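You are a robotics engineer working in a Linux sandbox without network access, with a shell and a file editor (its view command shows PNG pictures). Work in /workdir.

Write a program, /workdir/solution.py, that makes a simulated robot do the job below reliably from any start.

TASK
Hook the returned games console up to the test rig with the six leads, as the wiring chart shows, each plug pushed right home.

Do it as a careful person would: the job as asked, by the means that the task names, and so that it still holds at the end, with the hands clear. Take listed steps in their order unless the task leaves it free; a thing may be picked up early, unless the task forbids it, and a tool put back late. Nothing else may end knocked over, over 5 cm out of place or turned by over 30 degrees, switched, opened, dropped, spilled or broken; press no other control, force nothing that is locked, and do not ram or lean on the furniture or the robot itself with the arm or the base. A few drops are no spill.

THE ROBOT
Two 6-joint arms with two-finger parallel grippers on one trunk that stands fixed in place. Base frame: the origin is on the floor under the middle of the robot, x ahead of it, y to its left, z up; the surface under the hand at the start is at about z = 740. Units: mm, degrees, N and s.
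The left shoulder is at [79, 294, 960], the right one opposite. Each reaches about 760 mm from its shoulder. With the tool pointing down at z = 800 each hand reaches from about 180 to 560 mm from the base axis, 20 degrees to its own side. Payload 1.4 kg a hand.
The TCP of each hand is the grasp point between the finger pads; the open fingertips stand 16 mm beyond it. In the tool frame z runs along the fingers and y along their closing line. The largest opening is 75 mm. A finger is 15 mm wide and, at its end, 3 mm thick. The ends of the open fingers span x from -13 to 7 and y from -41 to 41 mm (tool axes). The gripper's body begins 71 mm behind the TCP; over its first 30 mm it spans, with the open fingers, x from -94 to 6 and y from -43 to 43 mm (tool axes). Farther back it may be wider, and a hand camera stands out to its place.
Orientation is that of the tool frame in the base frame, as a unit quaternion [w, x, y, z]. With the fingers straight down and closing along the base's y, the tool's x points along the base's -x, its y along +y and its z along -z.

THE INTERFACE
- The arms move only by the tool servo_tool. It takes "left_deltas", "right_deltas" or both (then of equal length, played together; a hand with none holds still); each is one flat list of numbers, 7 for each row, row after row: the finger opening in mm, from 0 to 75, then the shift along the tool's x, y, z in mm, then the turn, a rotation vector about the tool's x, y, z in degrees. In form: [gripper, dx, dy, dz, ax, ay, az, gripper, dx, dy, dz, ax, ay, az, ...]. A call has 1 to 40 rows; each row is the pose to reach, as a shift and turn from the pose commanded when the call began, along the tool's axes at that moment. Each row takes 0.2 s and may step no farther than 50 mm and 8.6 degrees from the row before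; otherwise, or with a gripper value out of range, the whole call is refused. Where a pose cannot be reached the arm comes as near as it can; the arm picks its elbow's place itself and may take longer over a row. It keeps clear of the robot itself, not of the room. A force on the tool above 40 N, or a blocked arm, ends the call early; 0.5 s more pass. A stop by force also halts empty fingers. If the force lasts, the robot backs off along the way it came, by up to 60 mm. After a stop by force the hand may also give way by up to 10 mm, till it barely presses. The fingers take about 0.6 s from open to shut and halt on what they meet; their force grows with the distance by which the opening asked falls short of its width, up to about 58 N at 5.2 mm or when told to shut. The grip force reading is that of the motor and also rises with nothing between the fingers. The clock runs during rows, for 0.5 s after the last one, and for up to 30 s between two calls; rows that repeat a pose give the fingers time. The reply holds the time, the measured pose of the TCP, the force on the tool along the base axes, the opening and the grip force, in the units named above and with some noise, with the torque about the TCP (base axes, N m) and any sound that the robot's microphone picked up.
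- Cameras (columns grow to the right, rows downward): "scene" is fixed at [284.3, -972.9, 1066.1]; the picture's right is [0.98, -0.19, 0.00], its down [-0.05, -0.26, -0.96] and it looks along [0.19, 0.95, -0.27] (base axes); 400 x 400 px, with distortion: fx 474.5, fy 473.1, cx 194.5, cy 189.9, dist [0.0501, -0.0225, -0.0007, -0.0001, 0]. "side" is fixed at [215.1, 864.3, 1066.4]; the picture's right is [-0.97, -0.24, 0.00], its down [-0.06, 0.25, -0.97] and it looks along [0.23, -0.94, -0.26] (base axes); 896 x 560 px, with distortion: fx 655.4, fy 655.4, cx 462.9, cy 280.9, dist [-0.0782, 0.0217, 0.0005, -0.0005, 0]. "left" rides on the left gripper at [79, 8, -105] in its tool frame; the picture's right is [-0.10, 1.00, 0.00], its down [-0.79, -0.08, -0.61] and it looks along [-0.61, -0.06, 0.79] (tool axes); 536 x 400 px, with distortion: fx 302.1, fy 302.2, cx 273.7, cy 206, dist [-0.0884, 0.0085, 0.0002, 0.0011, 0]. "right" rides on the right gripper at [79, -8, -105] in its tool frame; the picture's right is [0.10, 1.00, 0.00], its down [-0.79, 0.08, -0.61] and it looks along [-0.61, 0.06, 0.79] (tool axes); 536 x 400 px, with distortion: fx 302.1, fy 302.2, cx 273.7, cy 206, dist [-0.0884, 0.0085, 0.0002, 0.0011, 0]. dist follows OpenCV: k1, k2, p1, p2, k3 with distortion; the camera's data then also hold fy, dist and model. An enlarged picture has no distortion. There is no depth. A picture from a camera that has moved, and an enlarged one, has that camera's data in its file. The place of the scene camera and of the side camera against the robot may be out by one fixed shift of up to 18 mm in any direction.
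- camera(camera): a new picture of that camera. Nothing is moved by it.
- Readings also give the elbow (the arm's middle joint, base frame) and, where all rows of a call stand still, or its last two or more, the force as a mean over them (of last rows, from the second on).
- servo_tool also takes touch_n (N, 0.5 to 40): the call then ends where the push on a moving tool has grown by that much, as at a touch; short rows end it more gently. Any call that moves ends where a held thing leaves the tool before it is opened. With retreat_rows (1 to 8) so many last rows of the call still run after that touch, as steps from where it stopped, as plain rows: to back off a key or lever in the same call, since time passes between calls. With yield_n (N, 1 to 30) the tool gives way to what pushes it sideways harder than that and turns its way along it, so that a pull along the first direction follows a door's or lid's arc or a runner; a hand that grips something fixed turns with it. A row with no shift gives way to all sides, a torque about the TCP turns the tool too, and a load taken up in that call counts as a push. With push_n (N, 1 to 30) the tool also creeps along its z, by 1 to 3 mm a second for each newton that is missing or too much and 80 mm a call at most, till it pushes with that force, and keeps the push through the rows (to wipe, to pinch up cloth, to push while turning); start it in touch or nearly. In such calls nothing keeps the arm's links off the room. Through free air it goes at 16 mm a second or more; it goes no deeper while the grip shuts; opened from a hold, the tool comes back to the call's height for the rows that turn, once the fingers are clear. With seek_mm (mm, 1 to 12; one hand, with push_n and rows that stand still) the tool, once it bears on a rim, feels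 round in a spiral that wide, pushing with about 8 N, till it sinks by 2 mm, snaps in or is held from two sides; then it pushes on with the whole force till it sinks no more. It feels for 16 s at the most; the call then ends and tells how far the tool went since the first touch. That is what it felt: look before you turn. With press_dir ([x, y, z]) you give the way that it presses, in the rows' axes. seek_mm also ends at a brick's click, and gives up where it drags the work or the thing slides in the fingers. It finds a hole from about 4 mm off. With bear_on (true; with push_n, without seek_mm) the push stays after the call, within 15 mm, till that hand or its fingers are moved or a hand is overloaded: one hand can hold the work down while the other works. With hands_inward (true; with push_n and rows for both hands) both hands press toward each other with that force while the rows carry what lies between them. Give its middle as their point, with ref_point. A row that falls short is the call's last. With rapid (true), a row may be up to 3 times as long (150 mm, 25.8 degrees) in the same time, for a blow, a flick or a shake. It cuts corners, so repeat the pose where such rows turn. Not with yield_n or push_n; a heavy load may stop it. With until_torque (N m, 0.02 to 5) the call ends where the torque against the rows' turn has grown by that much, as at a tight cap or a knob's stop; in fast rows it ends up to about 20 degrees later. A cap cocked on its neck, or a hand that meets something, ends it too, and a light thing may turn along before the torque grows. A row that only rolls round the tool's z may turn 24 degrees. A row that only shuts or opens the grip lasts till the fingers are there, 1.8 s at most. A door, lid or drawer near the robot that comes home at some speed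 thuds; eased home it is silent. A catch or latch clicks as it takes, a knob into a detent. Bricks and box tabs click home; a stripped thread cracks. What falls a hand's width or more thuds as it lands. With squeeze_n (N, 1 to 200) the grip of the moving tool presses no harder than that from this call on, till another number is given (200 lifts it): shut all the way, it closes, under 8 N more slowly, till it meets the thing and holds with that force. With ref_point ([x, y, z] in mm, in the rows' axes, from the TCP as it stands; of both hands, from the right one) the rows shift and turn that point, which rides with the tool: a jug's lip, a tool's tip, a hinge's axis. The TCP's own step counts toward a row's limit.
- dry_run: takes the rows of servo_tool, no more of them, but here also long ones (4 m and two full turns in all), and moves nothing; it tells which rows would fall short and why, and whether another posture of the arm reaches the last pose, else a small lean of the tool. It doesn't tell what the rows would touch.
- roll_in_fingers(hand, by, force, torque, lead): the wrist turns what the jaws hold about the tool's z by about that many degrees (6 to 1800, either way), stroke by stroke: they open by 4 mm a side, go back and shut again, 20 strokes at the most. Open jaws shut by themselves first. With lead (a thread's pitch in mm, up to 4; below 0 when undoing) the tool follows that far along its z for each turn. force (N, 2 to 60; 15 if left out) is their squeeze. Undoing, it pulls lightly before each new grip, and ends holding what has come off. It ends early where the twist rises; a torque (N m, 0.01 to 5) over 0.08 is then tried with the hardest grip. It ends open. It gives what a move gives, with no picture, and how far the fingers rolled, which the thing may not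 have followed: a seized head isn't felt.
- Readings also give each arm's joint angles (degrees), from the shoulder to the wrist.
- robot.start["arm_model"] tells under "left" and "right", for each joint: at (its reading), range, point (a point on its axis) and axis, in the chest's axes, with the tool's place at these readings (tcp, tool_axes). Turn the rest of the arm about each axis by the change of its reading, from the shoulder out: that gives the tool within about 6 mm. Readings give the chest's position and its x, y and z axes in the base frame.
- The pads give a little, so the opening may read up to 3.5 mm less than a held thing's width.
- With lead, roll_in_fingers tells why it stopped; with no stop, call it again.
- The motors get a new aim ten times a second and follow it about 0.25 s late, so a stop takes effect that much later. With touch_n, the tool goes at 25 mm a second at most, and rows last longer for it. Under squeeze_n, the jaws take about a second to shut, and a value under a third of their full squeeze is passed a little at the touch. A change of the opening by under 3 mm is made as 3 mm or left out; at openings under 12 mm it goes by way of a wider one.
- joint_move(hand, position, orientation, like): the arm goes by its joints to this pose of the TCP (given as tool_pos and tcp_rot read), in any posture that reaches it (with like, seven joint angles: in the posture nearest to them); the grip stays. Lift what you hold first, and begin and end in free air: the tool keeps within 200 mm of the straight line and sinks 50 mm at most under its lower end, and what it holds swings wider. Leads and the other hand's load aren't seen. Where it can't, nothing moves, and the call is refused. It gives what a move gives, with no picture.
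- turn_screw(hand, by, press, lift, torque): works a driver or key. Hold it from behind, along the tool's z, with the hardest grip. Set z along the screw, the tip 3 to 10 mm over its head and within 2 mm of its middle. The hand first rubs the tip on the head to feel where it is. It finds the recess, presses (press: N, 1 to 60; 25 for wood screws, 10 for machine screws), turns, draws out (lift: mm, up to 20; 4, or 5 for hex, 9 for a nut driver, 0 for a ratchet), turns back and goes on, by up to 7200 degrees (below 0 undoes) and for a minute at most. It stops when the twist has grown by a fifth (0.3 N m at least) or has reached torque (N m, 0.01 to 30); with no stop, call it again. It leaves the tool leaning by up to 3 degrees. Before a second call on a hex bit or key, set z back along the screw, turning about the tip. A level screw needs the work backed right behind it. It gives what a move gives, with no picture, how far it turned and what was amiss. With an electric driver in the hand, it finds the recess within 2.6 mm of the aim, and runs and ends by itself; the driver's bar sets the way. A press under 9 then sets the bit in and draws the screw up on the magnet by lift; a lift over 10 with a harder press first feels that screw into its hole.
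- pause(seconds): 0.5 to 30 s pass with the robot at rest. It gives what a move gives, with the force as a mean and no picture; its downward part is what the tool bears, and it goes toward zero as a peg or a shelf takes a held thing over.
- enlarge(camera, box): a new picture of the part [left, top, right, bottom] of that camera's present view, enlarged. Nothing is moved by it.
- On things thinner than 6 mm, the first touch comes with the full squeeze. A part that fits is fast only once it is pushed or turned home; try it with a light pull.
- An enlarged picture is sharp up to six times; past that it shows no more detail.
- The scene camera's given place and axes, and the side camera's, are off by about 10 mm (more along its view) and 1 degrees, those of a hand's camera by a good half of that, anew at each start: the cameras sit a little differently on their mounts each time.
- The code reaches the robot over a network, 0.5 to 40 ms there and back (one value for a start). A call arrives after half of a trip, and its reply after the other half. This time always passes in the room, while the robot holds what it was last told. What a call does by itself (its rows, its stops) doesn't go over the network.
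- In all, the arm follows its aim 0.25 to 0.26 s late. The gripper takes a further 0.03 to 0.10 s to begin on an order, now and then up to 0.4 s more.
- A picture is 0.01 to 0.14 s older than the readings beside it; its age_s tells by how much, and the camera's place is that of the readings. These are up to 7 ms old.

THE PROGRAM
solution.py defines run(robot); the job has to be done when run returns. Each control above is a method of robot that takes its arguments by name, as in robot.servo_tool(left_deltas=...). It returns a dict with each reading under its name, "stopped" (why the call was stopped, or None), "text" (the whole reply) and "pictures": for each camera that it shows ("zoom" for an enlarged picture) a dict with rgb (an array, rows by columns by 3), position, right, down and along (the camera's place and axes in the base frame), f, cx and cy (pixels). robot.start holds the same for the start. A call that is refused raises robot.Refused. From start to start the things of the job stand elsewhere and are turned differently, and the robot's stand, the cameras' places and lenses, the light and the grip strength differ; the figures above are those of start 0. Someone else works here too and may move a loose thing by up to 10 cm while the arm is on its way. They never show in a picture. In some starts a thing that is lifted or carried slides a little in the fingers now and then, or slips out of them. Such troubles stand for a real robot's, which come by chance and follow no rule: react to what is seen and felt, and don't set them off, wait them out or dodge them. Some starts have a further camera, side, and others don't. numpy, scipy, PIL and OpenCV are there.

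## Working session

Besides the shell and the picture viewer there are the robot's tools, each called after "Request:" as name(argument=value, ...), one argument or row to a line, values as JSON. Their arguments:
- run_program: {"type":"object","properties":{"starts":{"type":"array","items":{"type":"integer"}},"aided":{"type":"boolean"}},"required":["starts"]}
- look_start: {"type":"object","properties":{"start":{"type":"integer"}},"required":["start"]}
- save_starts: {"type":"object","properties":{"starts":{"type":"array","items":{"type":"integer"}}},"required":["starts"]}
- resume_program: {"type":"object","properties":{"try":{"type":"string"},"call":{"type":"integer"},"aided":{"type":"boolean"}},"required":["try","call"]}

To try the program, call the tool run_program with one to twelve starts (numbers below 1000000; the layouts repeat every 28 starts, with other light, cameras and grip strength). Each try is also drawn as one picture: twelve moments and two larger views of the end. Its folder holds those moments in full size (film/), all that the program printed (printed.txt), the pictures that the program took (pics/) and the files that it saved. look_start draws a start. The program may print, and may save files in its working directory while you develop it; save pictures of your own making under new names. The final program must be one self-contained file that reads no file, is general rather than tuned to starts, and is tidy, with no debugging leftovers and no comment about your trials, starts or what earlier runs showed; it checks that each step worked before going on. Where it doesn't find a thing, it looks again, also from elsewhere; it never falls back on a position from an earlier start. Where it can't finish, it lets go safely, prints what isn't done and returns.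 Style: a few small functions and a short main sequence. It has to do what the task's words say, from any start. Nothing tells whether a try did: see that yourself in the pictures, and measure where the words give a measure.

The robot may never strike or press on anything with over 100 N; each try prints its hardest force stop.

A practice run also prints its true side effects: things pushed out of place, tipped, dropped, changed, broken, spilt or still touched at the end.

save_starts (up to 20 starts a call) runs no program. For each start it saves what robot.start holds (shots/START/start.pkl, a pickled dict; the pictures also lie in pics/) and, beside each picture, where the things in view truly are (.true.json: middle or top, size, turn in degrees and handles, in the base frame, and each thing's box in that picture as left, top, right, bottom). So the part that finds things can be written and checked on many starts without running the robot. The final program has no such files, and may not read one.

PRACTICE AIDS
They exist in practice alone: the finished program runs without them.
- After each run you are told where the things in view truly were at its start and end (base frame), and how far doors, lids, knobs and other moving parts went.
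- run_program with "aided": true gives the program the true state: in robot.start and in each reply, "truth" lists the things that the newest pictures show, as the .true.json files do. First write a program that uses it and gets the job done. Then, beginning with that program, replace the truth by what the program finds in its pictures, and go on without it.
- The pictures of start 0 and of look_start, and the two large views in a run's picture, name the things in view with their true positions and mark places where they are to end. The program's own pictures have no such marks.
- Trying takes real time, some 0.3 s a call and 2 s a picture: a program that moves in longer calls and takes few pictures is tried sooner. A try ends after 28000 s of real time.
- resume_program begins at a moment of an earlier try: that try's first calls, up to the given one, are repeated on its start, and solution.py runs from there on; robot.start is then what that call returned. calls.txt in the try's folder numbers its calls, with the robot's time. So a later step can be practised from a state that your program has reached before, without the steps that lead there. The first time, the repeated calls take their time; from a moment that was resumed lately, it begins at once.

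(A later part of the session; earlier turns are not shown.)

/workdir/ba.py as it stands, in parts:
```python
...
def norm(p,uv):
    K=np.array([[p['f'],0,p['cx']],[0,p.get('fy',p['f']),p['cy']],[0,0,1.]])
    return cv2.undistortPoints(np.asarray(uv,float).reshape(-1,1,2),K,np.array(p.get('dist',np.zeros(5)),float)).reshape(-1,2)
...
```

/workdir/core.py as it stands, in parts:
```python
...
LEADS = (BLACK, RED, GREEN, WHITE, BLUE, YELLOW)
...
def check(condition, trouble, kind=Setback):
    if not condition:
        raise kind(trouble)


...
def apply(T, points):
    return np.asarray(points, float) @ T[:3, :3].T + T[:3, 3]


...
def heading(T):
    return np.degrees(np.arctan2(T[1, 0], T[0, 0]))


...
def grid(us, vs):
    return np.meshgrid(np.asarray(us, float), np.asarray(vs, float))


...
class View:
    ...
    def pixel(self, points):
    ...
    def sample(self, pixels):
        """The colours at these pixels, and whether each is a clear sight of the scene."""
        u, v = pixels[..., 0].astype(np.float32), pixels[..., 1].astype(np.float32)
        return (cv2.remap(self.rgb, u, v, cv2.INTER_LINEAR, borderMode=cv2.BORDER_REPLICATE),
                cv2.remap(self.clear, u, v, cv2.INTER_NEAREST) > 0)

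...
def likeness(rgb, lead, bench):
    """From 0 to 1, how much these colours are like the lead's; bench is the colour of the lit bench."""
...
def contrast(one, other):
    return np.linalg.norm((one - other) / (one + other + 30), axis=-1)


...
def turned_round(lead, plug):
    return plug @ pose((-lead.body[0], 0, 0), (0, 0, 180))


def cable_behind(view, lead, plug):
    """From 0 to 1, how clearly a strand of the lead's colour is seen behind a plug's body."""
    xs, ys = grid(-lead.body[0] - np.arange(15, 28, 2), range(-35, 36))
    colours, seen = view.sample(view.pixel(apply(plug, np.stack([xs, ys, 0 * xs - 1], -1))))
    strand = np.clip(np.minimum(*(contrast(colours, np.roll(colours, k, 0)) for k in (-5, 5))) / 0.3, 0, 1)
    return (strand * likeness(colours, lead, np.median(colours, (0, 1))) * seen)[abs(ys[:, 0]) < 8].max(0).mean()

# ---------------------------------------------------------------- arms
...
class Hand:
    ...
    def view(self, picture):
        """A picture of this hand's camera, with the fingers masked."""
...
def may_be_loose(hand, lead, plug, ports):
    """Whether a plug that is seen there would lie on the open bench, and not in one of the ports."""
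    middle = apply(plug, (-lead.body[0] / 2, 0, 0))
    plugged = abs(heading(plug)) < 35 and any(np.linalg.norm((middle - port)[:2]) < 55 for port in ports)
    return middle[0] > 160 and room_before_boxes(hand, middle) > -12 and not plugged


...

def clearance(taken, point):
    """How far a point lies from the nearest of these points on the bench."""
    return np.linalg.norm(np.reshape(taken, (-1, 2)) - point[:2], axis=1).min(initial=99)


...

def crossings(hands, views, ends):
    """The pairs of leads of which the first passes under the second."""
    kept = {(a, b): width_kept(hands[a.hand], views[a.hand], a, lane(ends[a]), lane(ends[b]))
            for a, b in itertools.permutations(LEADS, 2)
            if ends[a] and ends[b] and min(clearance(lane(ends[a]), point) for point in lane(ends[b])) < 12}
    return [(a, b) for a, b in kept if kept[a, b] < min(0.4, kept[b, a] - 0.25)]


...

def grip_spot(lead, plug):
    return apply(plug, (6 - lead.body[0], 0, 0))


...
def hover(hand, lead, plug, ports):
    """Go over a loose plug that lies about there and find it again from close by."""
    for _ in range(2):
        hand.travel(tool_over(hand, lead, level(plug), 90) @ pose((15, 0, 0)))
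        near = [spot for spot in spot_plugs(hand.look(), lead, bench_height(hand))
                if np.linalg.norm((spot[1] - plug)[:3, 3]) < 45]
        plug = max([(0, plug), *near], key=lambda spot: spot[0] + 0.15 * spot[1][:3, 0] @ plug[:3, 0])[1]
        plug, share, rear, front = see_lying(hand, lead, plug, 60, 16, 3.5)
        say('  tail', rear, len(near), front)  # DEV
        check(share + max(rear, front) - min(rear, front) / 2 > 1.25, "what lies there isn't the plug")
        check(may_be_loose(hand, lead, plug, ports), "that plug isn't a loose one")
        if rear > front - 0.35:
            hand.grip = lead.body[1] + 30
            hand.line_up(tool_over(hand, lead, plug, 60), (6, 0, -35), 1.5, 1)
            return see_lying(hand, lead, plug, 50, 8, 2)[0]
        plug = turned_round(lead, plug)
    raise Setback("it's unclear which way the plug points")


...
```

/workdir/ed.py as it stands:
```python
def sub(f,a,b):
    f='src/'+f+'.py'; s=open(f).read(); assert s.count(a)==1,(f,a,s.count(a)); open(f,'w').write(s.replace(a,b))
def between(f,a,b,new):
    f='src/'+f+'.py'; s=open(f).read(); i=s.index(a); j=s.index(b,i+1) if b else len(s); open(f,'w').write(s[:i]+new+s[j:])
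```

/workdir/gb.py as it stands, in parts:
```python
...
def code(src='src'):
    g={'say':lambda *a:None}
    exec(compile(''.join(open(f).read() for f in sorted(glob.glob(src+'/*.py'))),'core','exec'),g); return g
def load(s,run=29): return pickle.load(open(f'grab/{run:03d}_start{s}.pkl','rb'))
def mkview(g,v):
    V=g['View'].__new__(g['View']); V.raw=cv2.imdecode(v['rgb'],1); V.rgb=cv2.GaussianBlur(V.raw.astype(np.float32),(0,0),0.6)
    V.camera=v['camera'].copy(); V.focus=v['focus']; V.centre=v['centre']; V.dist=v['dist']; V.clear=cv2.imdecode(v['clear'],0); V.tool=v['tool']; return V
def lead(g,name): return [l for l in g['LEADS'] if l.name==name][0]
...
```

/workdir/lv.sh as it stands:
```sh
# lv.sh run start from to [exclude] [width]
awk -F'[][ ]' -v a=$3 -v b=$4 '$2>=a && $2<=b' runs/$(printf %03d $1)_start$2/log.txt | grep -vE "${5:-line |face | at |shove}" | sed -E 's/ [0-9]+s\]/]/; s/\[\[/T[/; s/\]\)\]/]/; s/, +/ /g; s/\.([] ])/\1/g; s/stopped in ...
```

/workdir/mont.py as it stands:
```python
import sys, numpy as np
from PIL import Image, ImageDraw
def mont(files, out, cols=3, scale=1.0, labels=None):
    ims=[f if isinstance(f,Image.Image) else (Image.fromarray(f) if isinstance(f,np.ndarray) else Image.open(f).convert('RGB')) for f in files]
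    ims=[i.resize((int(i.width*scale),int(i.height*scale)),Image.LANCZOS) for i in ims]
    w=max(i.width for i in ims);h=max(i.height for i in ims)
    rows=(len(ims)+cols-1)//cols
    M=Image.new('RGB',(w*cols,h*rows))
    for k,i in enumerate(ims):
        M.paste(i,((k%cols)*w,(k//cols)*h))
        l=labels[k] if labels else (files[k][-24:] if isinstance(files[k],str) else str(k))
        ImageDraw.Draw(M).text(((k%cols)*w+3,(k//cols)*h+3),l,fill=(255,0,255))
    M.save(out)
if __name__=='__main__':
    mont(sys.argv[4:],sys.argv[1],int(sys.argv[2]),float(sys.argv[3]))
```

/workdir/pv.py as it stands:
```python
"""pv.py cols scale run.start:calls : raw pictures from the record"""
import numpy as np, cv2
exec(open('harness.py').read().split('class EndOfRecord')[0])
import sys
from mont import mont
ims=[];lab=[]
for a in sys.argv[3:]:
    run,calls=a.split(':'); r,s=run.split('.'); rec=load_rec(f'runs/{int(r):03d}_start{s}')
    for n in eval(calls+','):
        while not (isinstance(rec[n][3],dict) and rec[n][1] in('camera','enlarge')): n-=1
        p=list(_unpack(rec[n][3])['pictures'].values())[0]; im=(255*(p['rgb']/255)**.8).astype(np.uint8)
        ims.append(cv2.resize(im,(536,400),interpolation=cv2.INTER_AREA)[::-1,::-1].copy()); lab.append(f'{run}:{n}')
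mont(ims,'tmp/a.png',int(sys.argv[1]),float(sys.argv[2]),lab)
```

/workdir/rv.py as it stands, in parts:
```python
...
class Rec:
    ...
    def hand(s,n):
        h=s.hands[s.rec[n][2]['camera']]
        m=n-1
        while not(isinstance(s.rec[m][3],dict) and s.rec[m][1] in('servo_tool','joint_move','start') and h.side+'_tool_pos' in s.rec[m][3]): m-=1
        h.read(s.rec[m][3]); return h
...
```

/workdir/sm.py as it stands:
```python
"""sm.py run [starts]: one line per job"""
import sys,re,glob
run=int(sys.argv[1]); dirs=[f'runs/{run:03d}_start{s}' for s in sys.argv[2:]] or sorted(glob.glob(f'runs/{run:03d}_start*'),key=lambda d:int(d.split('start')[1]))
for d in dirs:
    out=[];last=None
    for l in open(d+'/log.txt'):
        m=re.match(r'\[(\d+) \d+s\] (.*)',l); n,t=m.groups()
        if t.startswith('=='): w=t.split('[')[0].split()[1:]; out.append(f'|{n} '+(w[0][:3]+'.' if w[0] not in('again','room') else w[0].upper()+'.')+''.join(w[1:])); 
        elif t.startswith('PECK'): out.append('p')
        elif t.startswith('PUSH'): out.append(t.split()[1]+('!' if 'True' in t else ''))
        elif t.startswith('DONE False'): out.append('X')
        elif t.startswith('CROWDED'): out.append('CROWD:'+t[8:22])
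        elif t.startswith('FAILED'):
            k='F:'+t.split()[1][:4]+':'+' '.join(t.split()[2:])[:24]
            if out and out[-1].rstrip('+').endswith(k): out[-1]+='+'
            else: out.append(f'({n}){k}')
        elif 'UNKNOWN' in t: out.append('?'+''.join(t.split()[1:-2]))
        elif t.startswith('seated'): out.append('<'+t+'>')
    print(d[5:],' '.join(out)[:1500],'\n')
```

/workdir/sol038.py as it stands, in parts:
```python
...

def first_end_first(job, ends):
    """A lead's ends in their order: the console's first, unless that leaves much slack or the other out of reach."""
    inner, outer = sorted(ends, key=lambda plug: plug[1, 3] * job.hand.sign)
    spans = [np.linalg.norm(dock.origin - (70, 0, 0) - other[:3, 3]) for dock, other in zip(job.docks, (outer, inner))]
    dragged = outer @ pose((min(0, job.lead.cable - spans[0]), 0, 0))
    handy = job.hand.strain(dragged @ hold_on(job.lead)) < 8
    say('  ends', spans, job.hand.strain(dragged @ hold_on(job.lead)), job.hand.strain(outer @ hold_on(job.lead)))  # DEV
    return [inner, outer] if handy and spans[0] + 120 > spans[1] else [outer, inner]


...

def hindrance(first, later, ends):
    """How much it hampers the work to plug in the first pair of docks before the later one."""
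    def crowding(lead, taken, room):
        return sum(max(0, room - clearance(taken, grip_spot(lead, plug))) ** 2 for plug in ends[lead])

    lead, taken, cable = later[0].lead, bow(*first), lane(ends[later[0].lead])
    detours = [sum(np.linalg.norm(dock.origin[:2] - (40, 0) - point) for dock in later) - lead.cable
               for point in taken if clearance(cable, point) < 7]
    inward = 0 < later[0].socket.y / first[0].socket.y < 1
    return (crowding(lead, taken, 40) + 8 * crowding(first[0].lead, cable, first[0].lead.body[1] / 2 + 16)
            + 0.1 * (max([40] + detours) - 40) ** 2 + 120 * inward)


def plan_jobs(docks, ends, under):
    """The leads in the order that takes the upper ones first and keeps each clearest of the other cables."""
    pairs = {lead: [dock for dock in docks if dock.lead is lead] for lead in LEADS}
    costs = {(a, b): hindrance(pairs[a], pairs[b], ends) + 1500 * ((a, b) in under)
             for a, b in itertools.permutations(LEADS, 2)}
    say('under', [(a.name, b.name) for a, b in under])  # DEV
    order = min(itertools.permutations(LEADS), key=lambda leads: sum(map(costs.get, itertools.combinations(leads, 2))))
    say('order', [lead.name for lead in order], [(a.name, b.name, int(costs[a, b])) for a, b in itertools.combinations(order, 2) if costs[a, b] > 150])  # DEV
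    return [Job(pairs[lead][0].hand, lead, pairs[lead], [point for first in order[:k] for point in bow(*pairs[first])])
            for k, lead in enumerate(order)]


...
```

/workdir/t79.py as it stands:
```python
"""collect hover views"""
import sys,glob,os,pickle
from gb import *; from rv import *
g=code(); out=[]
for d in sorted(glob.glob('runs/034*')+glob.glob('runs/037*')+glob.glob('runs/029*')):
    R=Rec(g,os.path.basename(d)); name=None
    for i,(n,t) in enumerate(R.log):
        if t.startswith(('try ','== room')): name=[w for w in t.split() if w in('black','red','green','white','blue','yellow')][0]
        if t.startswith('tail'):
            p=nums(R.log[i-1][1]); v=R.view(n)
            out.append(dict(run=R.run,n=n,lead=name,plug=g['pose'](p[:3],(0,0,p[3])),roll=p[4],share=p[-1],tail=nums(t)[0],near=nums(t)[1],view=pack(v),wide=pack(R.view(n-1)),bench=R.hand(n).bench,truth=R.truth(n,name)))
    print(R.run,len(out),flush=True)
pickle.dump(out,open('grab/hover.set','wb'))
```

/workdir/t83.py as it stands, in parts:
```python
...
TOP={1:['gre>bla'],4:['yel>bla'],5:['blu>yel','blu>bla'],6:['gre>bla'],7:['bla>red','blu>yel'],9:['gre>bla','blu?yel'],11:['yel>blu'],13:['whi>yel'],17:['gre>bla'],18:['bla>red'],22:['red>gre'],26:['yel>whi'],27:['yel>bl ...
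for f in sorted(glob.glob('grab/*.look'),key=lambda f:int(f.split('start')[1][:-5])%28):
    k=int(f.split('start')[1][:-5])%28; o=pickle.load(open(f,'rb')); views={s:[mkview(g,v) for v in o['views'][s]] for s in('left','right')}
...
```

```bash
cd /workdir && cat > tmp/e.py <<'EOF'
from ed import *
sub('z_main','''def hindrance(first, later, ends):''','''def hooks(taken, docks, ends):
    """How many of a lead's ends would lie inside a bow and carry its cable along to a socket outside it."""
    def inside(point):
        return cv2.pointPolygonTest(cv2.convexHull(np.float32(taken)), point[:2].tolist(), False) > 0

    return sum(inside(grip_spot(dock.lead, plug)) and not inside(dock.origin - (30, 0, 0))
               for dock, plug in zip(docks, inner_first(docks[0].hand, ends)))


def hindrance(first, later, ends):''')
sub('z_main','''+ 0.1 * (max([40] + detours) - 40) ** 2 + 120 * inward)''','''+ 0.1 * (max([40] + detours) - 40) ** 2 + 1500 * hooks(taken, later, ends[lead]) + 120 * inward)''')
sub('z_main','''    inner, outer = sorted(ends, key=lambda plug: plug[1, 3] * job.hand.sign)
''','''    inner, outer = inner_first(job.hand, ends)
''')
sub('z_main','''def first_end_first(''','''def inner_first(hand, ends):
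    return sorted(ends, key=lambda plug: plug[1, 3] * hand.sign)


def first_end_first(''')
EOF
PYTHONPATH=. python3 tmp/e.py && cat > t87.py <<'EOF'
from gb import *
import itertools,types
g=code(); LEADS=g['LEADS']; seen=set()
for f in sorted(glob.glob('grab/*.look'),key=lambda f:int(f.split('start')[1][:-5])%28):
    k=int(f.split('start')[1][:-5])%28; o=pickle.load(open(f,'rb'))
    hands={s:types.SimpleNamespace(side=s,sign=1 if s=='left' else -1,**o[s]) for s in('left','right')}
    views={s:[mkview(g,v) for v in o['views'][s]] for s in hands}
    docks=[g['Dock'](hands[s.lead.hand],s) for s in g['SOCKETS']]; ends={l:o['ends'][l.name] for l in LEADS}
    under=g['crossings'](hands,views,ends); out=[]; g['say']=lambda *a: out.append(a)
    jobs=g['plan_jobs'](docks,ends,under); order=[j.lead for j in jobs]
    pairs={l:[d for d in docks if d.lead is l] for l in LEADS}
    hk=[f'{a.name[:3]}-{b.name[:3]}'+('!' if order.index(a)<order.index(b) else '') for a,b in itertools.permutations(LEADS,2) if g['hooks'](g['bow'](*pairs[a]),pairs[b],ends[b])]
    cov=[j.lead.name[:3] for j in jobs for p in ends[j.lead] if g['clearance'](j.taken,g['grip_spot'](j.lead,p))<18]
    print(k,f[5:-5].replace('_start','.'),' '.join(n[:3] for n in o['order']),'->',' '.join(l.name[:3] for l in order),'| hooks',*hk,'|',*[f'{a[:3]}-{b[:3]}:{c}' for a,b,c in out[-1][2] if c>400],'| room',*cov)
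EOF
python3 t87.py
```

```text
1 035.29 red gre bla whi blu yel -> red gre bla whi blu yel | hooks | red-gre:430 | room
2 029.58 red bla gre whi blu yel -> red bla gre whi blu yel | hooks blu-whi | | room
2 034.86 red bla gre whi blu yel -> red bla gre whi blu yel | hooks blu-whi | | room
3 029.59 whi blu gre red bla yel -> whi blu gre red bla yel | hooks red-gre blu-whi | whi-blu:941 | room blu
3 034.87 whi blu gre red bla yel -> whi blu gre red bla yel | hooks red-gre blu-whi | whi-blu:926 | room blu
4 035.32 gre red whi blu yel bla -> gre red whi blu yel bla | hooks | | room
5 035.33 gre red bla yel whi blu -> gre red bla blu yel whi | hooks red-gre | blu-yel:568 | room yel
6 035.34 red gre bla whi blu yel -> red gre bla whi blu yel | hooks blu-whi | | room
7 029.63 gre red bla blu yel whi -> gre red bla blu yel whi | hooks | | room
8 035.36 blu gre red bla yel whi -> blu gre red bla yel whi | hooks yel-blu | | room
9 029.37 red gre bla blu whi yel -> red gre bla blu whi yel | hooks | | room
9 034.93 red gre bla blu whi yel -> red gre bla blu whi yel | hooks | | room
10 029.66 gre red bla blu yel whi -> gre red bla blu yel whi | hooks | gre-red:567 | room red
10 034.66 gre red bla blu yel whi -> gre red bla blu yel whi | hooks | gre-red:560 | room red
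11 034.95 bla gre red yel blu whi -> red bla gre yel blu whi | hooks bla-red whi-bla blu-bla | red-bla:3458 | room bla
11 034.67 red bla gre yel blu whi -> red bla gre yel blu whi | hooks whi-bla blu-bla | red-bla:1785 | room bla
11 029.67 red bla gre yel blu whi -> red bla gre yel blu whi | hooks whi-bla blu-bla | red-bla:1938 | room bla
13 029.69 gre red bla blu yel whi -> gre red bla blu whi yel | hooks red-gre | gre-red:849 whi-yel:476 | room red
13 034.69 gre red bla blu yel whi -> gre red bla blu whi yel | hooks | gre-red:767 | room red
14 035.42 gre red bla whi blu yel -> gre red bla whi blu yel | hooks blu-whi | | room
15 034.99 blu red bla gre yel whi -> blu red bla gre yel whi | hooks | blu-yel:494 | room yel
15 029.71 red bla gre blu yel whi -> red bla gre blu yel whi | hooks | | room
16 035.44 gre red bla whi blu yel -> gre red bla whi blu yel | hooks red-gre | | room
17 029.73 red bla whi blu yel gre -> red whi bla blu yel gre | hooks | whi-blu:1010 bla-gre:1620 | room blu
17 034.101 red bla whi blu yel gre -> red bla whi blu yel gre | hooks | bla-gre:1620 whi-blu:769 | room blu
18 035.46 blu gre red bla yel whi -> blu gre bla red yel whi | hooks red-gre | bla-red:1533 | room
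19 035.47 gre red bla blu yel whi -> gre red bla blu yel whi | hooks | | room
20 035.48 red blu gre bla yel whi -> red blu gre bla yel whi | hooks | | room
21 034.77 red gre bla whi blu yel -> gre red bla whi blu yel | hooks red-gre | gre-red:658 | room red
21 029.77 red gre bla whi blu yel -> gre red bla whi blu yel | hooks red-gre | gre-red:703 | room red
22 029.78 whi blu yel gre red bla -> red whi blu yel gre bla | hooks | red-gre:1246 whi-blu:604 | room blu gre
23 034.107 gre red bla whi blu yel -> gre red bla whi blu yel | hooks red-gre blu-whi yel-blu | gre-red:831 | room red
24 036.52 blu whi red gre bla yel -> blu whi gre red bla yel | hooks bla-gre red-gre gre-whi | gre-red:720 | room red
25 029.53 gre red bla blu whi yel -> gre red bla whi blu yel | hooks red-gre blu-whi | whi-blu:1255 | room blu
26 034.110 gre red bla whi yel blu -> gre red bla whi yel blu | hooks red-gre | gre-red:686 whi-yel:2857 yel-blu:441 | room red yel
27 036.55 gre red bla whi blu yel -> gre red bla whi blu yel | hooks blu-whi yel-blu | | room
```

```bash
cd /workdir && python3 sm.py 38 101 33 69 40 46 93| fold -w 220; sh lv.sh 38 101 470 560 'line |face | at |shove|held|PECK|PUSH|TOUCH|down|plan|INSPECT|hold' | head -40
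```

```text
038_start101 |62 ROOM.blue |106 red.VIDEO p 15! |172 red.VIDEOIN p 15! |241 bla.DCOUT p 15! |307 bla.DCIN CROWD:something is i |353 bla.DCIN p 15 21! |427 whi.USB1 p 15! (495)F:find:what lies there isn't th (498)F:find:n
o plug is seen there (501)F:find:what lies there isn't th (504)F:find:no plug is seen there (504)F:conn:no loose plug is to be s (531)F:find:what lies there isn't th+++ (540)F:conn:no loose plug is to be s (567)F:find:wh
at lies there isn't th+ (573)F:find:no plug is seen there (576)F:find:what lies there isn't th (576)F:conn:no loose plug is to be s (603)F:find:what lies there isn't th (606)F:find:no plug is seen there (609)F:find:what 
lies there isn't th+ (612)F:conn:no loose plug is to be s (639)F:find:what lies there isn't th+ (645)F:find:no plug is seen there (648)F:find:what lies there isn't th (648)F:conn:no loose plug is to be s |678 blu.USB2 (6
85)F:conn:the arm was stopped |717 blu.USB2 p 15! |780 blu.STICK p 15! |845 yel.NETIN p 15 21 p 15 p 15 X |960 yel.NETIN p 15! |1020 yel.NET p 15! |1088 gre.AUDIO p 15! |1154 gre.AUDIOIN CROWD:there is no ro |1197 gre.AU
DIOIN p 15 21! <seated 11> |1288 whi.DRIVE p 15! <seated 12> <seated 12> 

038_start33 |62 ROOM.yellow |105 gre.AUDIO p 15 21! |173 gre.AUDIOIN p 15! |255 red.VIDEO p 15! |319 red.VIDEOIN p 15 21! |397 blu.USB2 p 15 21 27! |475 blu.STICK p 15! |553 bla.DCIN p 15 21! (628)F:find:what lies there 
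isn't th (631)F:find:no plug is seen there |636 bla.DCOUT CROWD:something is i (644)F:conn:what lies there isn't th (671)F:find:what lies there isn't th (674)F:find:no plug is seen there (677)F:find:what lies there isn't
 th (683)F:find:no plug is seen there (683)F:conn:no loose plug is to be s |712 bla.DCOUT CROWD:something is i |762 bla.DCOUT CROWD:something is i |809 bla.DCOUT (814)F:conn:the arm was stopped |847 yel.NET p 15! |907 ye
l.NETIN p 15 21! |980 whi.USB1 p 15 21! |1047 whi.DRIVE p 15! <seated 11> |1148 bla.DCOUT p 15 21! <seated 12> <seated 12> 

038_start69 |62 ROOM.red |107 gre.AUDIO CROWD:something is i |154 gre.AUDIO p 15 21! |223 gre.AUDIOIN p 15! |297 red.VIDEO p 15! |363 red.VIDEOIN p 15! |435 bla.DCOUT p 15! |498 bla.DCIN p 15 21! |577 blu.USB2 p 15 21! |
643 blu.STICK p 15! |715 whi.USB1 p 15 21! |796 whi.DRIVE p 15 21! |871 yel.NETIN p 15! |935 yel.NET p p 15! <seated 12> <seated 12> 

038_start40 ?AUDIO |97 gre.AUDIO p 15! |159 gre.AUDIOIN p 15! |232 red.VIDEO p 15! |299 red.VIDEOIN p 15! |368 bla.DCOUT p 15 21! |440 bla.DCIN p 15 21! |521 whi.USB1 p p p 15 21 27! |648 whi.DRIVE p 15! |718 blu.USB2 p 
15 21 27! |794 blu.STICK p 15 21! |865 yel.NETIN p p p 15! |962 yel.NET p 15! <seated 12> <seated 12> 

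038_start46 |91 blu.USB2 p 15! |152 blu.STICK p 15! |225 gre.AUDIO p 15 21! |300 gre.AUDIOIN p 15 21! |375 red.VIDEO p p p 15! |466 red.VIDEOIN p 15! |541 bla.DCIN p 15! |607 bla.DCOUT p 15! |673 yel.NETIN p p p 15 21! |
767 yel.NET CROWD:something is i |817 yel.NET CROWD:something is i |864 yel.NET p 15 21 27! |947 whi.USB1 p 15! |1008 whi.DRIVE p 15 21! <seated 12> <seated 12> 

038_start93 |91 gre.AUDIOIN p 15 21! |168 gre.AUDIO p 15 21! |243 red.VIDEO CROWD:there is no ro |287 red.VIDEO CROWD:there is no ro |330 red.VIDEO p 15 21 27! |406 red.VIDEOIN p 15 21! |481 bla.DCIN p 15! |554 bla.DCOUT
 p 15! |624 blu.USB2 p 15! |693 blu.STICK p 15! |760 yel.NET p 15! |822 yel.NETIN p 15! |889 whi.USB1 CROWD:something is i |936 whi.USB1 p 15 21! |1016 whi.DRIVE p 15! <seated 12> <seated 12> 

[492] white [(2.93 416 -425 -80) (0.81 521 -392 80) (0.71 508 -273 -100) (0.45 507 -598 -95)]
[492] try white [416.7 -425.2] -80.0
[495] plug [410.8 -424.7 743.6] -74.39 0 [-5.9 0.3 -0.7 -0.5 1.6 0.6] 0.92
[495] tail 0.0 1 0.0
[495] FAILED find_plug what lies there isn't the plug
[495] try white [521.8 -392.2] 80.0
[498] rolled 0.42 [6.6 -2.1 -6 17.5 -1.4 10.5] 0.5
[498] plug [539 -387.7 739.8] 82.36 2 [0.4 -12.6 -4.6 2.9 2.7 -2.7] 0.42
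[498] FAILED find_plug no plug is seen there
[498] try white [508 -273.7] -100.0
[501] rolled 0.47 [9.7 3.9 -9 15 2 1.4] 0.61
[501] plug [521.1 -268 741.7] -90.84 1 [-7.8 11.9 -2.7 1.8 1.6 9.1] 0.47
[501] tail 0.0 0 0.05
[501] FAILED find_plug what lies there isn't the plug
[501] try white [507.2 -598.7] -95.0
[504] rolled 0.3 [-7.1 1 1.1 58.2 -1.6 -4.5] 0.32
[504] plug [544.6 -570.2 743.3] -168.19 0 [-16 6.9 -1.1 0.8 1.8 1.8] 0.3
[504] FAILED find_plug no plug is seen there
[504] FAILED connect no loose plug is to be seen
[528] white [(3.35 416 -426 -80) (1.1 509 -181 95) (0.73 523 -390 75) (0.66 502 -250 -90)]
[528] try white [416.7 -426.1] -80.0
[531] plug [410.8 -424.5 744 ] -74.27 0 [-6.1 1.5 -0.4 -0.8 1.7 5.7] 0.92
[531] tail 0.0 1 0.0
[531] FAILED find_plug what lies there isn't the plug
[531] try white [509.1 -181.2] 95.0
[534] rolled 0.7 [-9.1 1 2.8 -1.2 -1.5 1.8] 0.88
[534] plug [496.6 -185.6 747.8] 91.83 -1 [-25.2 17.6 3.5 -1 -1.6 11.8] 0.88
[534] tail 0.1 2 0.1
[534] FAILED find_plug what lies there isn't the plug
[534] try white [523.6 -390.8] 75.0
[537] rolled 0.51 [-8.9 -0.4 -4.2 41.1 3.1 -0.8] 0.52
[537] plug [547 -346.1 745.9] -123.45 1 [-12.5 -11.9 1.6 1 0 -8.5] 0.51
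[537] tail 0.15 3 0.0
[537] FAILED find_plug what lies there isn't the plug
[537] try white [502 -250.1] -90.0
[540] rolled 0.58 [5.5 1.4 -3.8 36.8 -4.3 1 ] 0.6
[540] plug [521 -261.8 743.6] -88.48 2 [8.7 18.2 -0.7 2.5 -3.2 -3.4] 0.58
[540] tail 0.0 1 0.08
[540] FAILED find_plug what lies there isn't the plug
[540] FAILED connect no loose plug is to be seen
```

```bash
cd /workdir && sh lv.sh 38 33 622 820 'line |face | at |shove|held|PECK|PUSH|TOUCH|plan|INSPECT|hold|rolled' | head -70; python3 pv.py 4 0.72 38.101:494,495,534,1286 38.33:627,628,638,644,671,714,764,811
```

```text
[625] black [(1.83 503 192 9) (1.61 427 -28 -45) (1.54 375 67 89) (1.14 419 179 70)]
[625] try black [503.8 192.5] 10.0
[628] plug [543.4 182.9 745 ] 178.69 0 [3.6 11.4 0.6 -0.6 -0.7 -1.3] 0.72
[628] tail 0.0 6 0.49
[628] FAILED find_plug what lies there isn't the plug
[628] try black [427.2 -28.1] -45.0
[631] plug [441.6 -48.1 738.9] -40.55 0 [-7.6 0.4 -5.5 -0.4 -0.9 -0.6] 0.42
[631] FAILED find_plug no plug is seen there
[631] try black [375 67.1] 90.0
[634] plug [386.3 82.4 740 ] 93.78 0 [6.7 -16.2 -4.4 0.4 -0.3 -11.2] 0.7
[634] tail 1.0 3 0.47
[636] plug [390.8 87.3 736.4] 91.37 0 [4.5 -4.8 -3.6 -0.4 -0.8 -2.4] 0.54
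[636] == black DC OUT [390.8 87.3] 91.37
[639] plug [396.3 95.3 731.7] 89.17 0 [7.8 -5.7 -4.8 0.6 -0 -2.2] 0.65
[640] down -7 0.62 8.78 room 108.83
[640] CROWDED something is in the fingers' way
[644] plug [386 79.1 741.6] 88.72 -1 [-16.5 -1.7 -2.8 -0.9 -1.1 8.7] 0.58
[644] tail 0.86 2 1.0
[644] FAILED connect what lies there isn't the plug
[668] black [(1.68 496 189 5) (1.39 388 102 70) (1.18 423 -25 -45) (0.93 417 177 70)]
[668] try black [497 190] 5.0
[671] plug [516 193.7 747.6] 1.27 2 [16.3 -1.4 3.2 3 1.3 -3.8] 0.6
[671] tail 1.0 4 0.74
[671] FAILED find_plug what lies there isn't the plug
[671] try black [388.4 102.7] 70.0
[674] plug [394.4 105.3 747.1] 96.82 -1 [-8.5 -2.9 2.7 -1.6 0.9 6.8] 0.45
[674] FAILED find_plug no plug is seen there
[674] try black [423.9 -25.9] -45.0
[677] plug [415.7 -26.7 743.8] -50.79 2 [-9.4 4.7 -0.6 2.8 2.2 9.2] 0.57
[677] tail 0.86 5 0.99
[677] FAILED find_plug what lies there isn't the plug
[677] try black [417.8 177.4] 70.0
[680] plug [443.5 182.1 744 ] 29.62 -1 [-14 -8.2 -0.3 -1.6 0.4 -10.4] 0.46
[680] tail 0.0 1 1.0
[683] plug [414.6 166.3 739.4] -166.79 0 [-10.5 -4.3 -5 0.8 -0.5 -16.8] 0.45
[683] FAILED find_plug no plug is seen there
[683] FAILED connect no loose plug is to be seen
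[707] black [(1.28 495 189 5) (1.26 399 -10 -69) (1.19 419 181 70) (0.89 373 71 -125)]
[707] try black [495.2 189.8] 5.0
[710] plug [518.7 193 748.7] 1.65 1 [16.6 -1.2 4.3 1.4 -2.1 -3.3] 0.68
[710] tail 1.0 3 0.53
[712] plug [515 194.1 750.1] 1.63 -4 [-3.6 1.2 1.6 -5.9 1.6 0 ] 0.79
[712] == black DC OUT [515 194.1] 1.63
[714] plug [526.1 190.1 743.9] 2.44 -6 [10.9 -3.8 -6.7 -1.9 0.6 0.9] 0.93
[715] down -7 6.05 -3.15 room 23.94
[716] down 5 6.53 1.35 room 23.94
[716] CROWDED something is in the fingers' way
[720] plug [515.4 197.3 748.3] 9.02 2 [16.6 3.4 3.9 2.6 0.1 4 ] 0.61
[720] tail 1.0 5 0.65
[722] plug [510.3 196.8 753.6] 7.45 2 [-5.1 0.5 5.2 -0.4 -1 -1.5] 0.6
[722] PULL black [484.5 193.4] [464.5 228 ] 0 3.05 19.67 -54.88 -46.46
[726] plug [512.5 193.6 751.4] 4.38 1 [1.7 -3.5 -2.1 -0.5 0 -3.1] 0.69
[727] down -7 0.2 -2.06 room 42.38
[728] down 5 -0.21 -6.06 room 42.38
[729] down 9 -0.12 -6.16 room 42.38
[730] width -10.6
[730] flat 2 1.0 0.67
[757] black [(4.59 505 220 0) (1.49 398 168 75) (1.28 394 17 135) (0.77 423 -124 85)]
[757] try black [505.5 220.9] 0.0
[760] plug [508.5 224.9 743.9] -2.11 -14 [7 -0.8 -0.6 -14.1 1.6 -1.9] 0.99
[760] tail 1.0 4 0.21
[762] plug [509.1 223.1 742.3] -2.39 -15 [0.8 -1.4 -2 -1.3 -0.6 -0.5] 0.92
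[762] == black DC OUT [509.1 223.1] -2.39
[764] plug [518.2 217.1 739.4] -1.65 -22 [9.4 -4.7 -4.2 -6.9 0.4 0.9] 0.82
[765] down -7 3.23 0.3 room 27.42
[766] down 5 3.08 6.8 room 27.42
[766] CROWDED something is in the fingers' way
[770] plug [510 222.8 742.5] -2.29 -13 [8 -0.7 -2 -13.3 0.6 -2.2] 0.86
[770] tail 1.0 3 0.14
[772] plug [510.5 222.2 741.5] -2.07 -14 [0.5 -0.4 -1.1 -1.1 -0.2 0.2] 0.91
```

View /workdir/tmp/a.png

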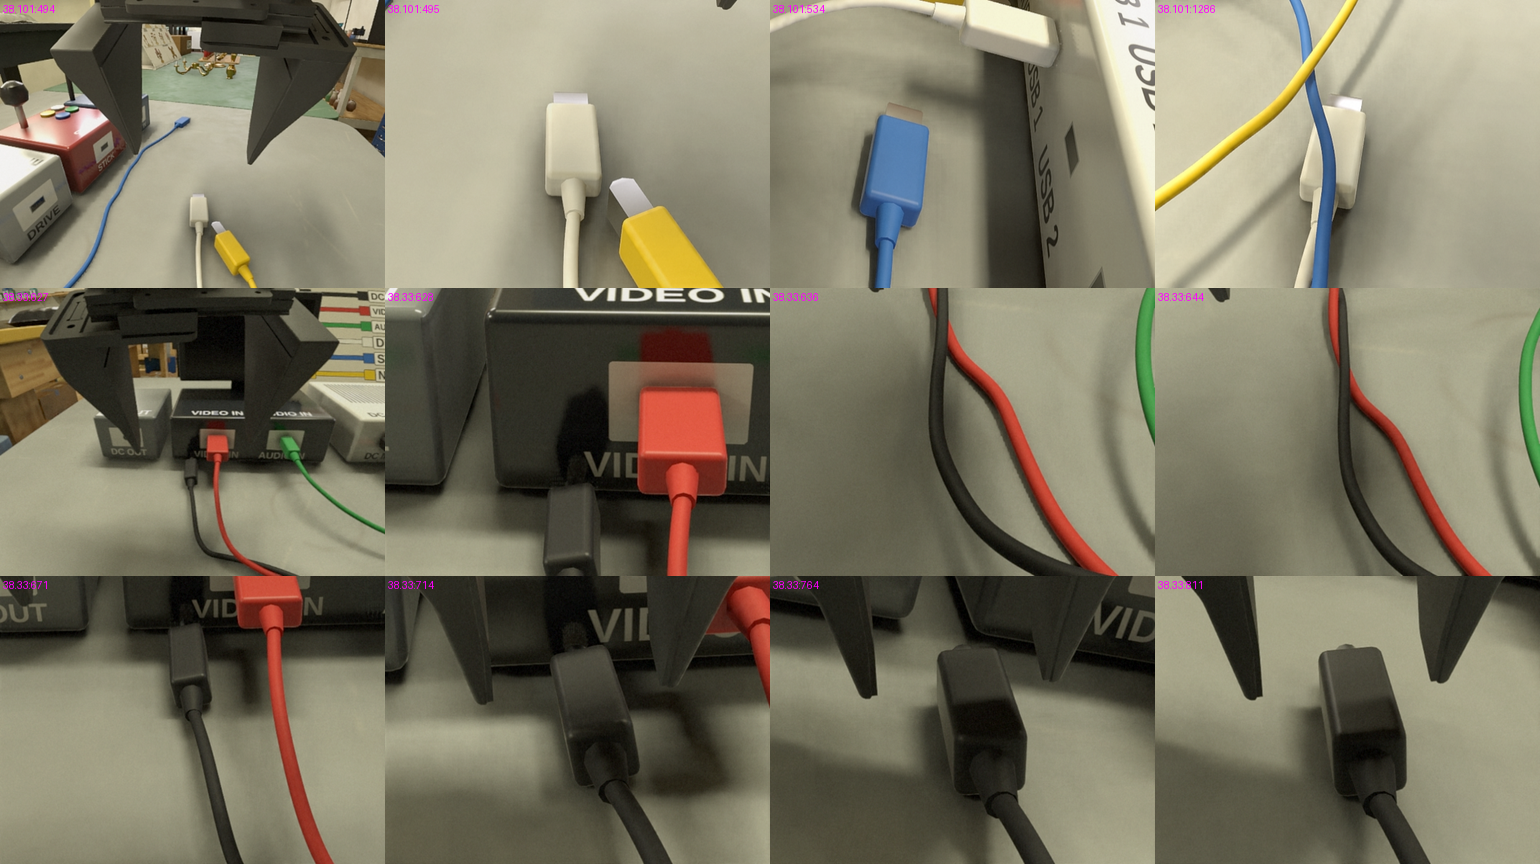

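```bash
cd /workdir && sed -i "s#glob.glob('runs/029\*'))#glob.glob('runs/029*')+glob.glob('runs/038*'))#" t79.py && python3 t79.py | tail -1 && cat > t80.py <<'EOF'
import sys,pickle
from gb import *
g=code(); globals().update({k:g[k] for k in('apply','pose','likeness','grid','heading','unit','contrast','turned_round')})
S=pickle.load(open('grab/hover.set','rb'))
def cb(view,lead,plug,k=5,c=0.3,mode=0):
    if mode==0: return g['cable_behind'](view,lead,plug)
    xs, ys = grid(-lead.body[0] - np.arange(15, 28, 2), range(-8-k, 9+k))
    colours, seen = view.sample(view.pixel(apply(plug, np.stack([xs, ys, 0 * xs - 1], -1))))
    middle, sides = colours[k:-k], np.array([colours[:-2*k], colours[2*k:]])
    strand = np.clip(contrast(middle, sides).min(0) / c, 0, 1) * likeness(middle, lead, sides).max(0)
    return (strand * seen[k:-k]).max(0).mean()
A=((5,.3,0),(5,.3,1),(4,.3,1),(5,.2,1))
for e in S:
    L=lead(g,e['lead']); v=mkview(g,e['view']); p=e['plug']
    mid=apply(p,(-L.body[0]/2,0,0)); kind='?'
    if e['truth']:
        c,y,t=min(e['truth'],key=lambda t:np.linalg.norm(t[0][:2]-mid[:2])); d=np.linalg.norm(c[:2]-mid[:2]); a=abs((y-heading(p)+180)%360-180)
        kind='none' if d>35 else 'ok' if a<30 else 'rev' if a>150 else 'askew'
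    elif e['lead']!='yellow': kind='none'
    e['kind']=kind
    e['r']=[[cb(v,L,q,*a) for q in(p,turned_round(L,p))] for a in A]
def val(e,k): r=e['r'][k]; return e['share']+max(r)-0.5*min(r)
def ok(e,k): return val(e,k)>1.25 and e['r'][k][0]>e['r'][k][1]-.35
for k in range(4):
    print(k,{(kind,pl):(int(sum(ok(e,k) for e in S if e['kind']==kind and (e['lead']in('black','white'))==pl)),sum(e['kind']==kind and (e['lead']in('black','white'))==pl for e in S)) for kind,pl in(('ok',1),('none',1),('ok',0),('?',0))})
for e in S:
    if e['kind'] in('ok','?') and not all(ok(e,k) for k in(1,2)) or e['kind']=='none' and e['lead'] in('black','white') and any(val(e,k)>1.2 for k in(1,2)):
        print(e['run'],e['n'],e['lead'],e['kind'],e['share'],[np.round(np.float64(r),2).tolist() for r in e['r']])
EOF
python3 t80.py | sed -E 's/_start/./; s/np.int64//g' | cut -c1-130
```

```text
038_start93 899
0 {('ok', 1): (262, 270), ('none', 1): (7, 51), ('ok', 0): (368, 373), ('?', 0): (123, 124)}
1 {('ok', 1): (264, 270), ('none', 1): (17, 51), ('ok', 0): (370, 373), ('?', 0): (123, 124)}
2 {('ok', 1): (265, 270), ('none', 1): (13, 51), ('ok', 0): (368, 373), ('?', 0): (123, 124)}
3 {('ok', 1): (264, 270), ('none', 1): (23, 51), ('ok', 0): (369, 373), ('?', 0): (123, 124)}
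029.37 420 black none 0.73 [[1.0, 0.0], [1.0, 0.0], [1.0, 0.0], [1.0, 0.0]]
029.67 53 black ok 0.56 [[0.19, 0.0], [0.36, 0.01], [0.37, 0.01], [0.42, 0.02]]
029.67 1313 red ok 0.69 [[0.66, 0.18], [0.66, 0.19], [0.59, 0.2], [0.71, 0.2]]
029.67 1469 red ok 0.6 [[0.78, 0.24], [0.78, 0.26], [0.67, 0.25], [0.81, 0.3]]
029.67 1552 red ok 0.61 [[0.62, 0.44], [0.67, 0.46], [0.58, 0.45], [0.69, 0.46]]
029.77 215 black none 0.54 [[0.0, 0.0], [0.8, 0.21], [0.7, 0.09], [0.84, 0.31]]
029.77 275 black ok 0.47 [[1.0, 0.0], [1.0, 0.53], [1.0, 0.38], [1.0, 0.65]]
029.77 281 black none 0.5 [[0.44, 0.02], [0.77, 0.03], [0.86, 0.02], [0.87, 0.04]]
029.77 317 black none 0.74 [[0.48, 0.01], [0.66, 0.27], [0.57, 0.25], [0.92, 0.3]]
029.77 341 black ok 0.59 [[1.0, 0.61], [1.0, 0.95], [1.0, 0.79], [1.0, 0.99]]
029.77 344 black none 0.69 [[0.47, 0.0], [0.51, 0.0], [0.43, 0.0], [0.73, 0.0]]
029.77 374 black ok 0.6 [[1.0, 0.59], [1.0, 0.82], [1.0, 0.79], [1.0, 0.9]]
029.77 377 black none 0.72 [[0.15, 0.0], [0.75, 0.01], [0.78, 0.0], [0.84, 0.01]]
029.77 380 black none 0.77 [[0.33, 0.0], [0.69, 0.0], [0.45, 0.0], [0.83, 0.0]]
029.77 404 black ok 0.47 [[1.0, 0.61], [1.0, 0.88], [1.0, 0.68], [1.0, 0.92]]
029.77 407 black none 0.79 [[0.32, 0.0], [0.63, 0.0], [0.4, 0.0], [0.85, 0.0]]
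034.101 328 black none 0.77 [[0.44, 0.0], [0.51, 0.0], [0.41, 0.0], [0.7, 0.0]]
034.101 352 black none 0.71 [[0.45, 0.0], [0.7, 0.0], [0.63, 0.0], [0.88, 0.0]]
034.110 728 yellow ? 0.81 [[0.3, 0.0], [0.3, 0.0], [0.3, 0.0], [0.35, 0.01]]
034.77 343 black none 0.76 [[1.0, 0.0], [1.0, 0.0], [0.98, 0.0], [1.0, 0.0]]
034.93 119 red ok 0.81 [[0.43, 0.0], [0.43, 0.02], [0.43, 0.02], [0.43, 0.03]]
034.93 1612 red ok 0.83 [[0.43, 0.33], [0.43, 0.15], [0.43, 0.15], [0.43, 0.15]]
037.40 653 black none 0.53 [[0.0, 1.0], [0.13, 1.0], [0.13, 1.0], [0.13, 1.0]]
037.40 656 black none 0.55 [[0.94, 0.12], [0.97, 0.03], [0.94, 0.11], [1.0, 0.03]]
037.45 839 black ok 0.59 [[1.0, 1.0], [1.0, 1.0], [1.0, 1.0], [1.0, 1.0]]
037.45 932 black none 0.55 [[0.86, 1.0], [0.85, 1.0], [0.67, 1.0], [0.88, 1.0]]
037.46 914 white none 0.72 [[1.0, 0.0], [1.0, 0.01], [1.0, 0.0], [1.0, 0.01]]
037.65 432 black none 0.85 [[1.0, 0.0], [1.0, 0.0], [1.0, 0.0], [1.0, 0.0]]
037.65 442 black none 0.87 [[0.86, 0.0], [0.86, 0.0], [0.86, 0.0], [0.86, 0.0]]
038.101 501 white none 0.47 [[0.0, 0.05], [0.78, 0.05], [0.78, 0.05], [0.85, 0.08]]
038.101 540 white none 0.58 [[0.0, 0.05], [1.0, 0.08], [1.0, 0.06], [1.0, 0.12]]
038.101 576 white none 0.56 [[0.0, 0.05], [0.75, 0.04], [0.88, 0.04], [0.92, 0.07]]
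038.101 609 white none 0.93 [[0.04, 0.1], [0.13, 0.35], [0.29, 0.29], [0.19, 0.52]]
038.101 648 white none 0.47 [[0.0, 0.05], [1.0, 0.05], [1.0, 0.04], [1.0, 0.08]]
038.33 634 black none 0.7 [[1.0, 0.48], [1.0, 0.64], [1.0, 0.55], [1.0, 0.68]]
038.33 680 black none 0.46 [[0.0, 1.0], [0.0, 1.0], [0.0, 1.0], [0.0, 1.0]]
```

```bash
cd /workdir && cat > tmp/e.py <<'EOF'
from ed import *
sub('d_spot','''    return (strand * likeness(colours, lead, np.median(colours, (0, 1))) * seen)[abs(ys[:, 0]) < 8].max(0).mean()
''','''    like = np.maximum(*(likeness(colours, lead, np.median(colours[abs(ys) < wide], 0)) for wide in (12, 36)))
    return (strand * like * seen)[abs(ys[:, 0]) < 8].max(0).mean()
''')
sub('g_pick','''                if np.linalg.norm((spot[1] - plug)[:3, 3]) < 45]''','''                if np.linalg.norm((spot[1] - plug)[:3, 3]) < 45 and may_be_loose(hand, lead, spot[1], ports)]''')
sub('g_pick','''check(share + max(rear, front) - min(rear, front) / 2 > 1.25, "what''','''check(share > 0.9 or share + max(rear, front) - min(rear, front) / 2 > 1.25, "what''')
EOF
PYTHONPATH=. python3 tmp/e.py; sed -i 's/^A=.*/A=((5,.3,0),)*4/' t80.py;  python3 t80.py | sed -E 's/_start/./; s/np.int64//g' | cut -c1-70 | sed 1,3d; sh lv.sh 38 101 676 690 'xxx' 150;  sh lv.sh 38 33 806 818 'xxx' 150;
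```

```text
3 {('ok', 1): (265, 270), ('none', 1): (9, 51), ('ok', 0): (370, 373),
029.37 420 black none 0.73 [[1.0, 0.0], [1.0, 0.0], [1.0, 0.0], [1.0, 
029.67 53 black ok 0.56 [[0.19, 0.02], [0.19, 0.02], [0.19, 0.02], [0.
029.67 1552 red ok 0.61 [[0.62, 0.44], [0.62, 0.44], [0.62, 0.44], [0.
029.77 215 black none 0.54 [[0.72, 0.0], [0.72, 0.0], [0.72, 0.0], [0.
029.77 275 black ok 0.47 [[1.0, 0.48], [1.0, 0.48], [1.0, 0.48], [1.0,
029.77 317 black none 0.74 [[0.48, 0.01], [0.48, 0.01], [0.48, 0.01], 
029.77 374 black ok 0.6 [[1.0, 0.73], [1.0, 0.73], [1.0, 0.73], [1.0, 
029.77 404 black ok 0.47 [[1.0, 0.63], [1.0, 0.63], [1.0, 0.63], [1.0,
034.101 328 black none 0.77 [[0.44, 0.0], [0.44, 0.0], [0.44, 0.0], [0
034.110 728 yellow ? 0.81 [[0.3, 0.0], [0.3, 0.0], [0.3, 0.0], [0.3, 0
034.77 343 black none 0.76 [[1.0, 0.0], [1.0, 0.0], [1.0, 0.0], [1.0, 
034.93 119 red ok 0.81 [[0.43, 0.02], [0.43, 0.02], [0.43, 0.02], [0.4
034.93 1612 red ok 0.83 [[0.43, 0.33], [0.43, 0.33], [0.43, 0.33], [0.
037.40 653 black none 0.53 [[0.0, 1.0], [0.0, 1.0], [0.0, 1.0], [0.0, 
037.40 656 black none 0.55 [[0.94, 0.14], [0.94, 0.14], [0.94, 0.14], 
037.45 839 black ok 0.59 [[1.0, 1.0], [1.0, 1.0], [1.0, 1.0], [1.0, 1.
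037.46 914 white none 0.72 [[1.0, 0.0], [1.0, 0.0], [1.0, 0.0], [1.0, 
037.65 432 black none 0.85 [[1.0, 0.0], [1.0, 0.0], [1.0, 0.0], [1.0, 
037.65 442 black none 0.87 [[0.86, 0.0], [0.86, 0.0], [0.86, 0.0], [0.
038.101 540 white none 0.58 [[1.0, 0.05], [1.0, 0.05], [1.0, 0.05], [1
038.33 634 black none 0.7 [[1.0, 0.49], [1.0, 0.49], [1.0, 0.49], [1.0
038.33 680 black none 0.46 [[0.0, 1.0], [0.0, 1.0], [0.0, 1.0], [0.0, 
[676] plug [496.9 -187.8 745.8] 91.42 0 [0.5 1.1 1.7 -1 0.1 1.4] 1.0
[676] tail 1.0 4 0.0
[676] hold -4 (-6 0 25) 8.22
[677] line [1.2 0.6 -0.2] [-0.1 -0.4 0 0 -0.3 -0.3]
[678] plug [497.1 -188.4 745.9] 91.59 0 [-0.7 -0.2 0.1 0 0.2 0.2] 0.98
[678] == blue USB 2 [497.1 -188.4] 91.59
[678] plan USB 2 25 0
[678] hold -4 (-6 0 25) 7.84
[679] line [1.3 -0.4 0.9] [-0 -0.4 0.2 -0 -0.2 0 ]
[680] line [-0.6 0.1 0.9] [0 -0.2 0.1 -0.1 0 0.1]
[681] plug [496.1 -189.3 745.7] 91.64 -1 [-0.9 1 -0.2 -0.3 -0.6 0 ] 1.0
[682] down -7 0.72 -0.23 room 7.84
[683] down 5 0.54 0.07 room 7.84
[684] width -0.4
[685] STOP row 4 (right hand): the held thing left the tool
[685] FAILED connect the arm was stopped
[690] face [-0.2 -0.1 0.3 -0 -0.1 0.1] 24
[807] rolled 0.7 [1.9 -0.7 -1.6 -13.9 -0.3 0.4] 0.86
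[807] plug [442.2 234.3 742.2] 4.91 -13 [8.3 -0.9 -2.3 -13.9 -0.3 -0.1] 0.86
[807] tail 1.0 4 0.0
[807] hold -4 (-13 0 25) 97.73
[808] line [0.8 2.9 -1.8] [0 -0.7 0.3 -0.3 -0.9 0.1]
[809] plug [441.5 232.1 741.9] 4.9 -15 [-0.9 -2 -0.8 -1.6 0 0 ] 0.98
[809] == black DC OUT [441.5 232.1] 4.9
[809] plan DC OUT 25 0
[809] hold -4 (-15 0 25) 98.53
[810] line [-1.2 1 0.2] [0.3 -0.5 -0.3 0.2 -0.6 0.1]
[811] rolled 0.84 [-1.3 0.3 0.7 -18.5 -0.3 -0.4] 0.86
[811] plug [443.3 228.9 742.1] 4.46 -16 [1.5 -3.2 -0.8 -1.4 -0.4 -0.6] 0.84
[812] down -7 2.28 -2.25 room 98.53
[813] down 5 2.23 3.85 room 98.53
[814] STOP row 1 (left hand): the force on the tool passed its limit at 40 N (the readings are from after the stop)
[814] FAILED connect the arm was stopped
```

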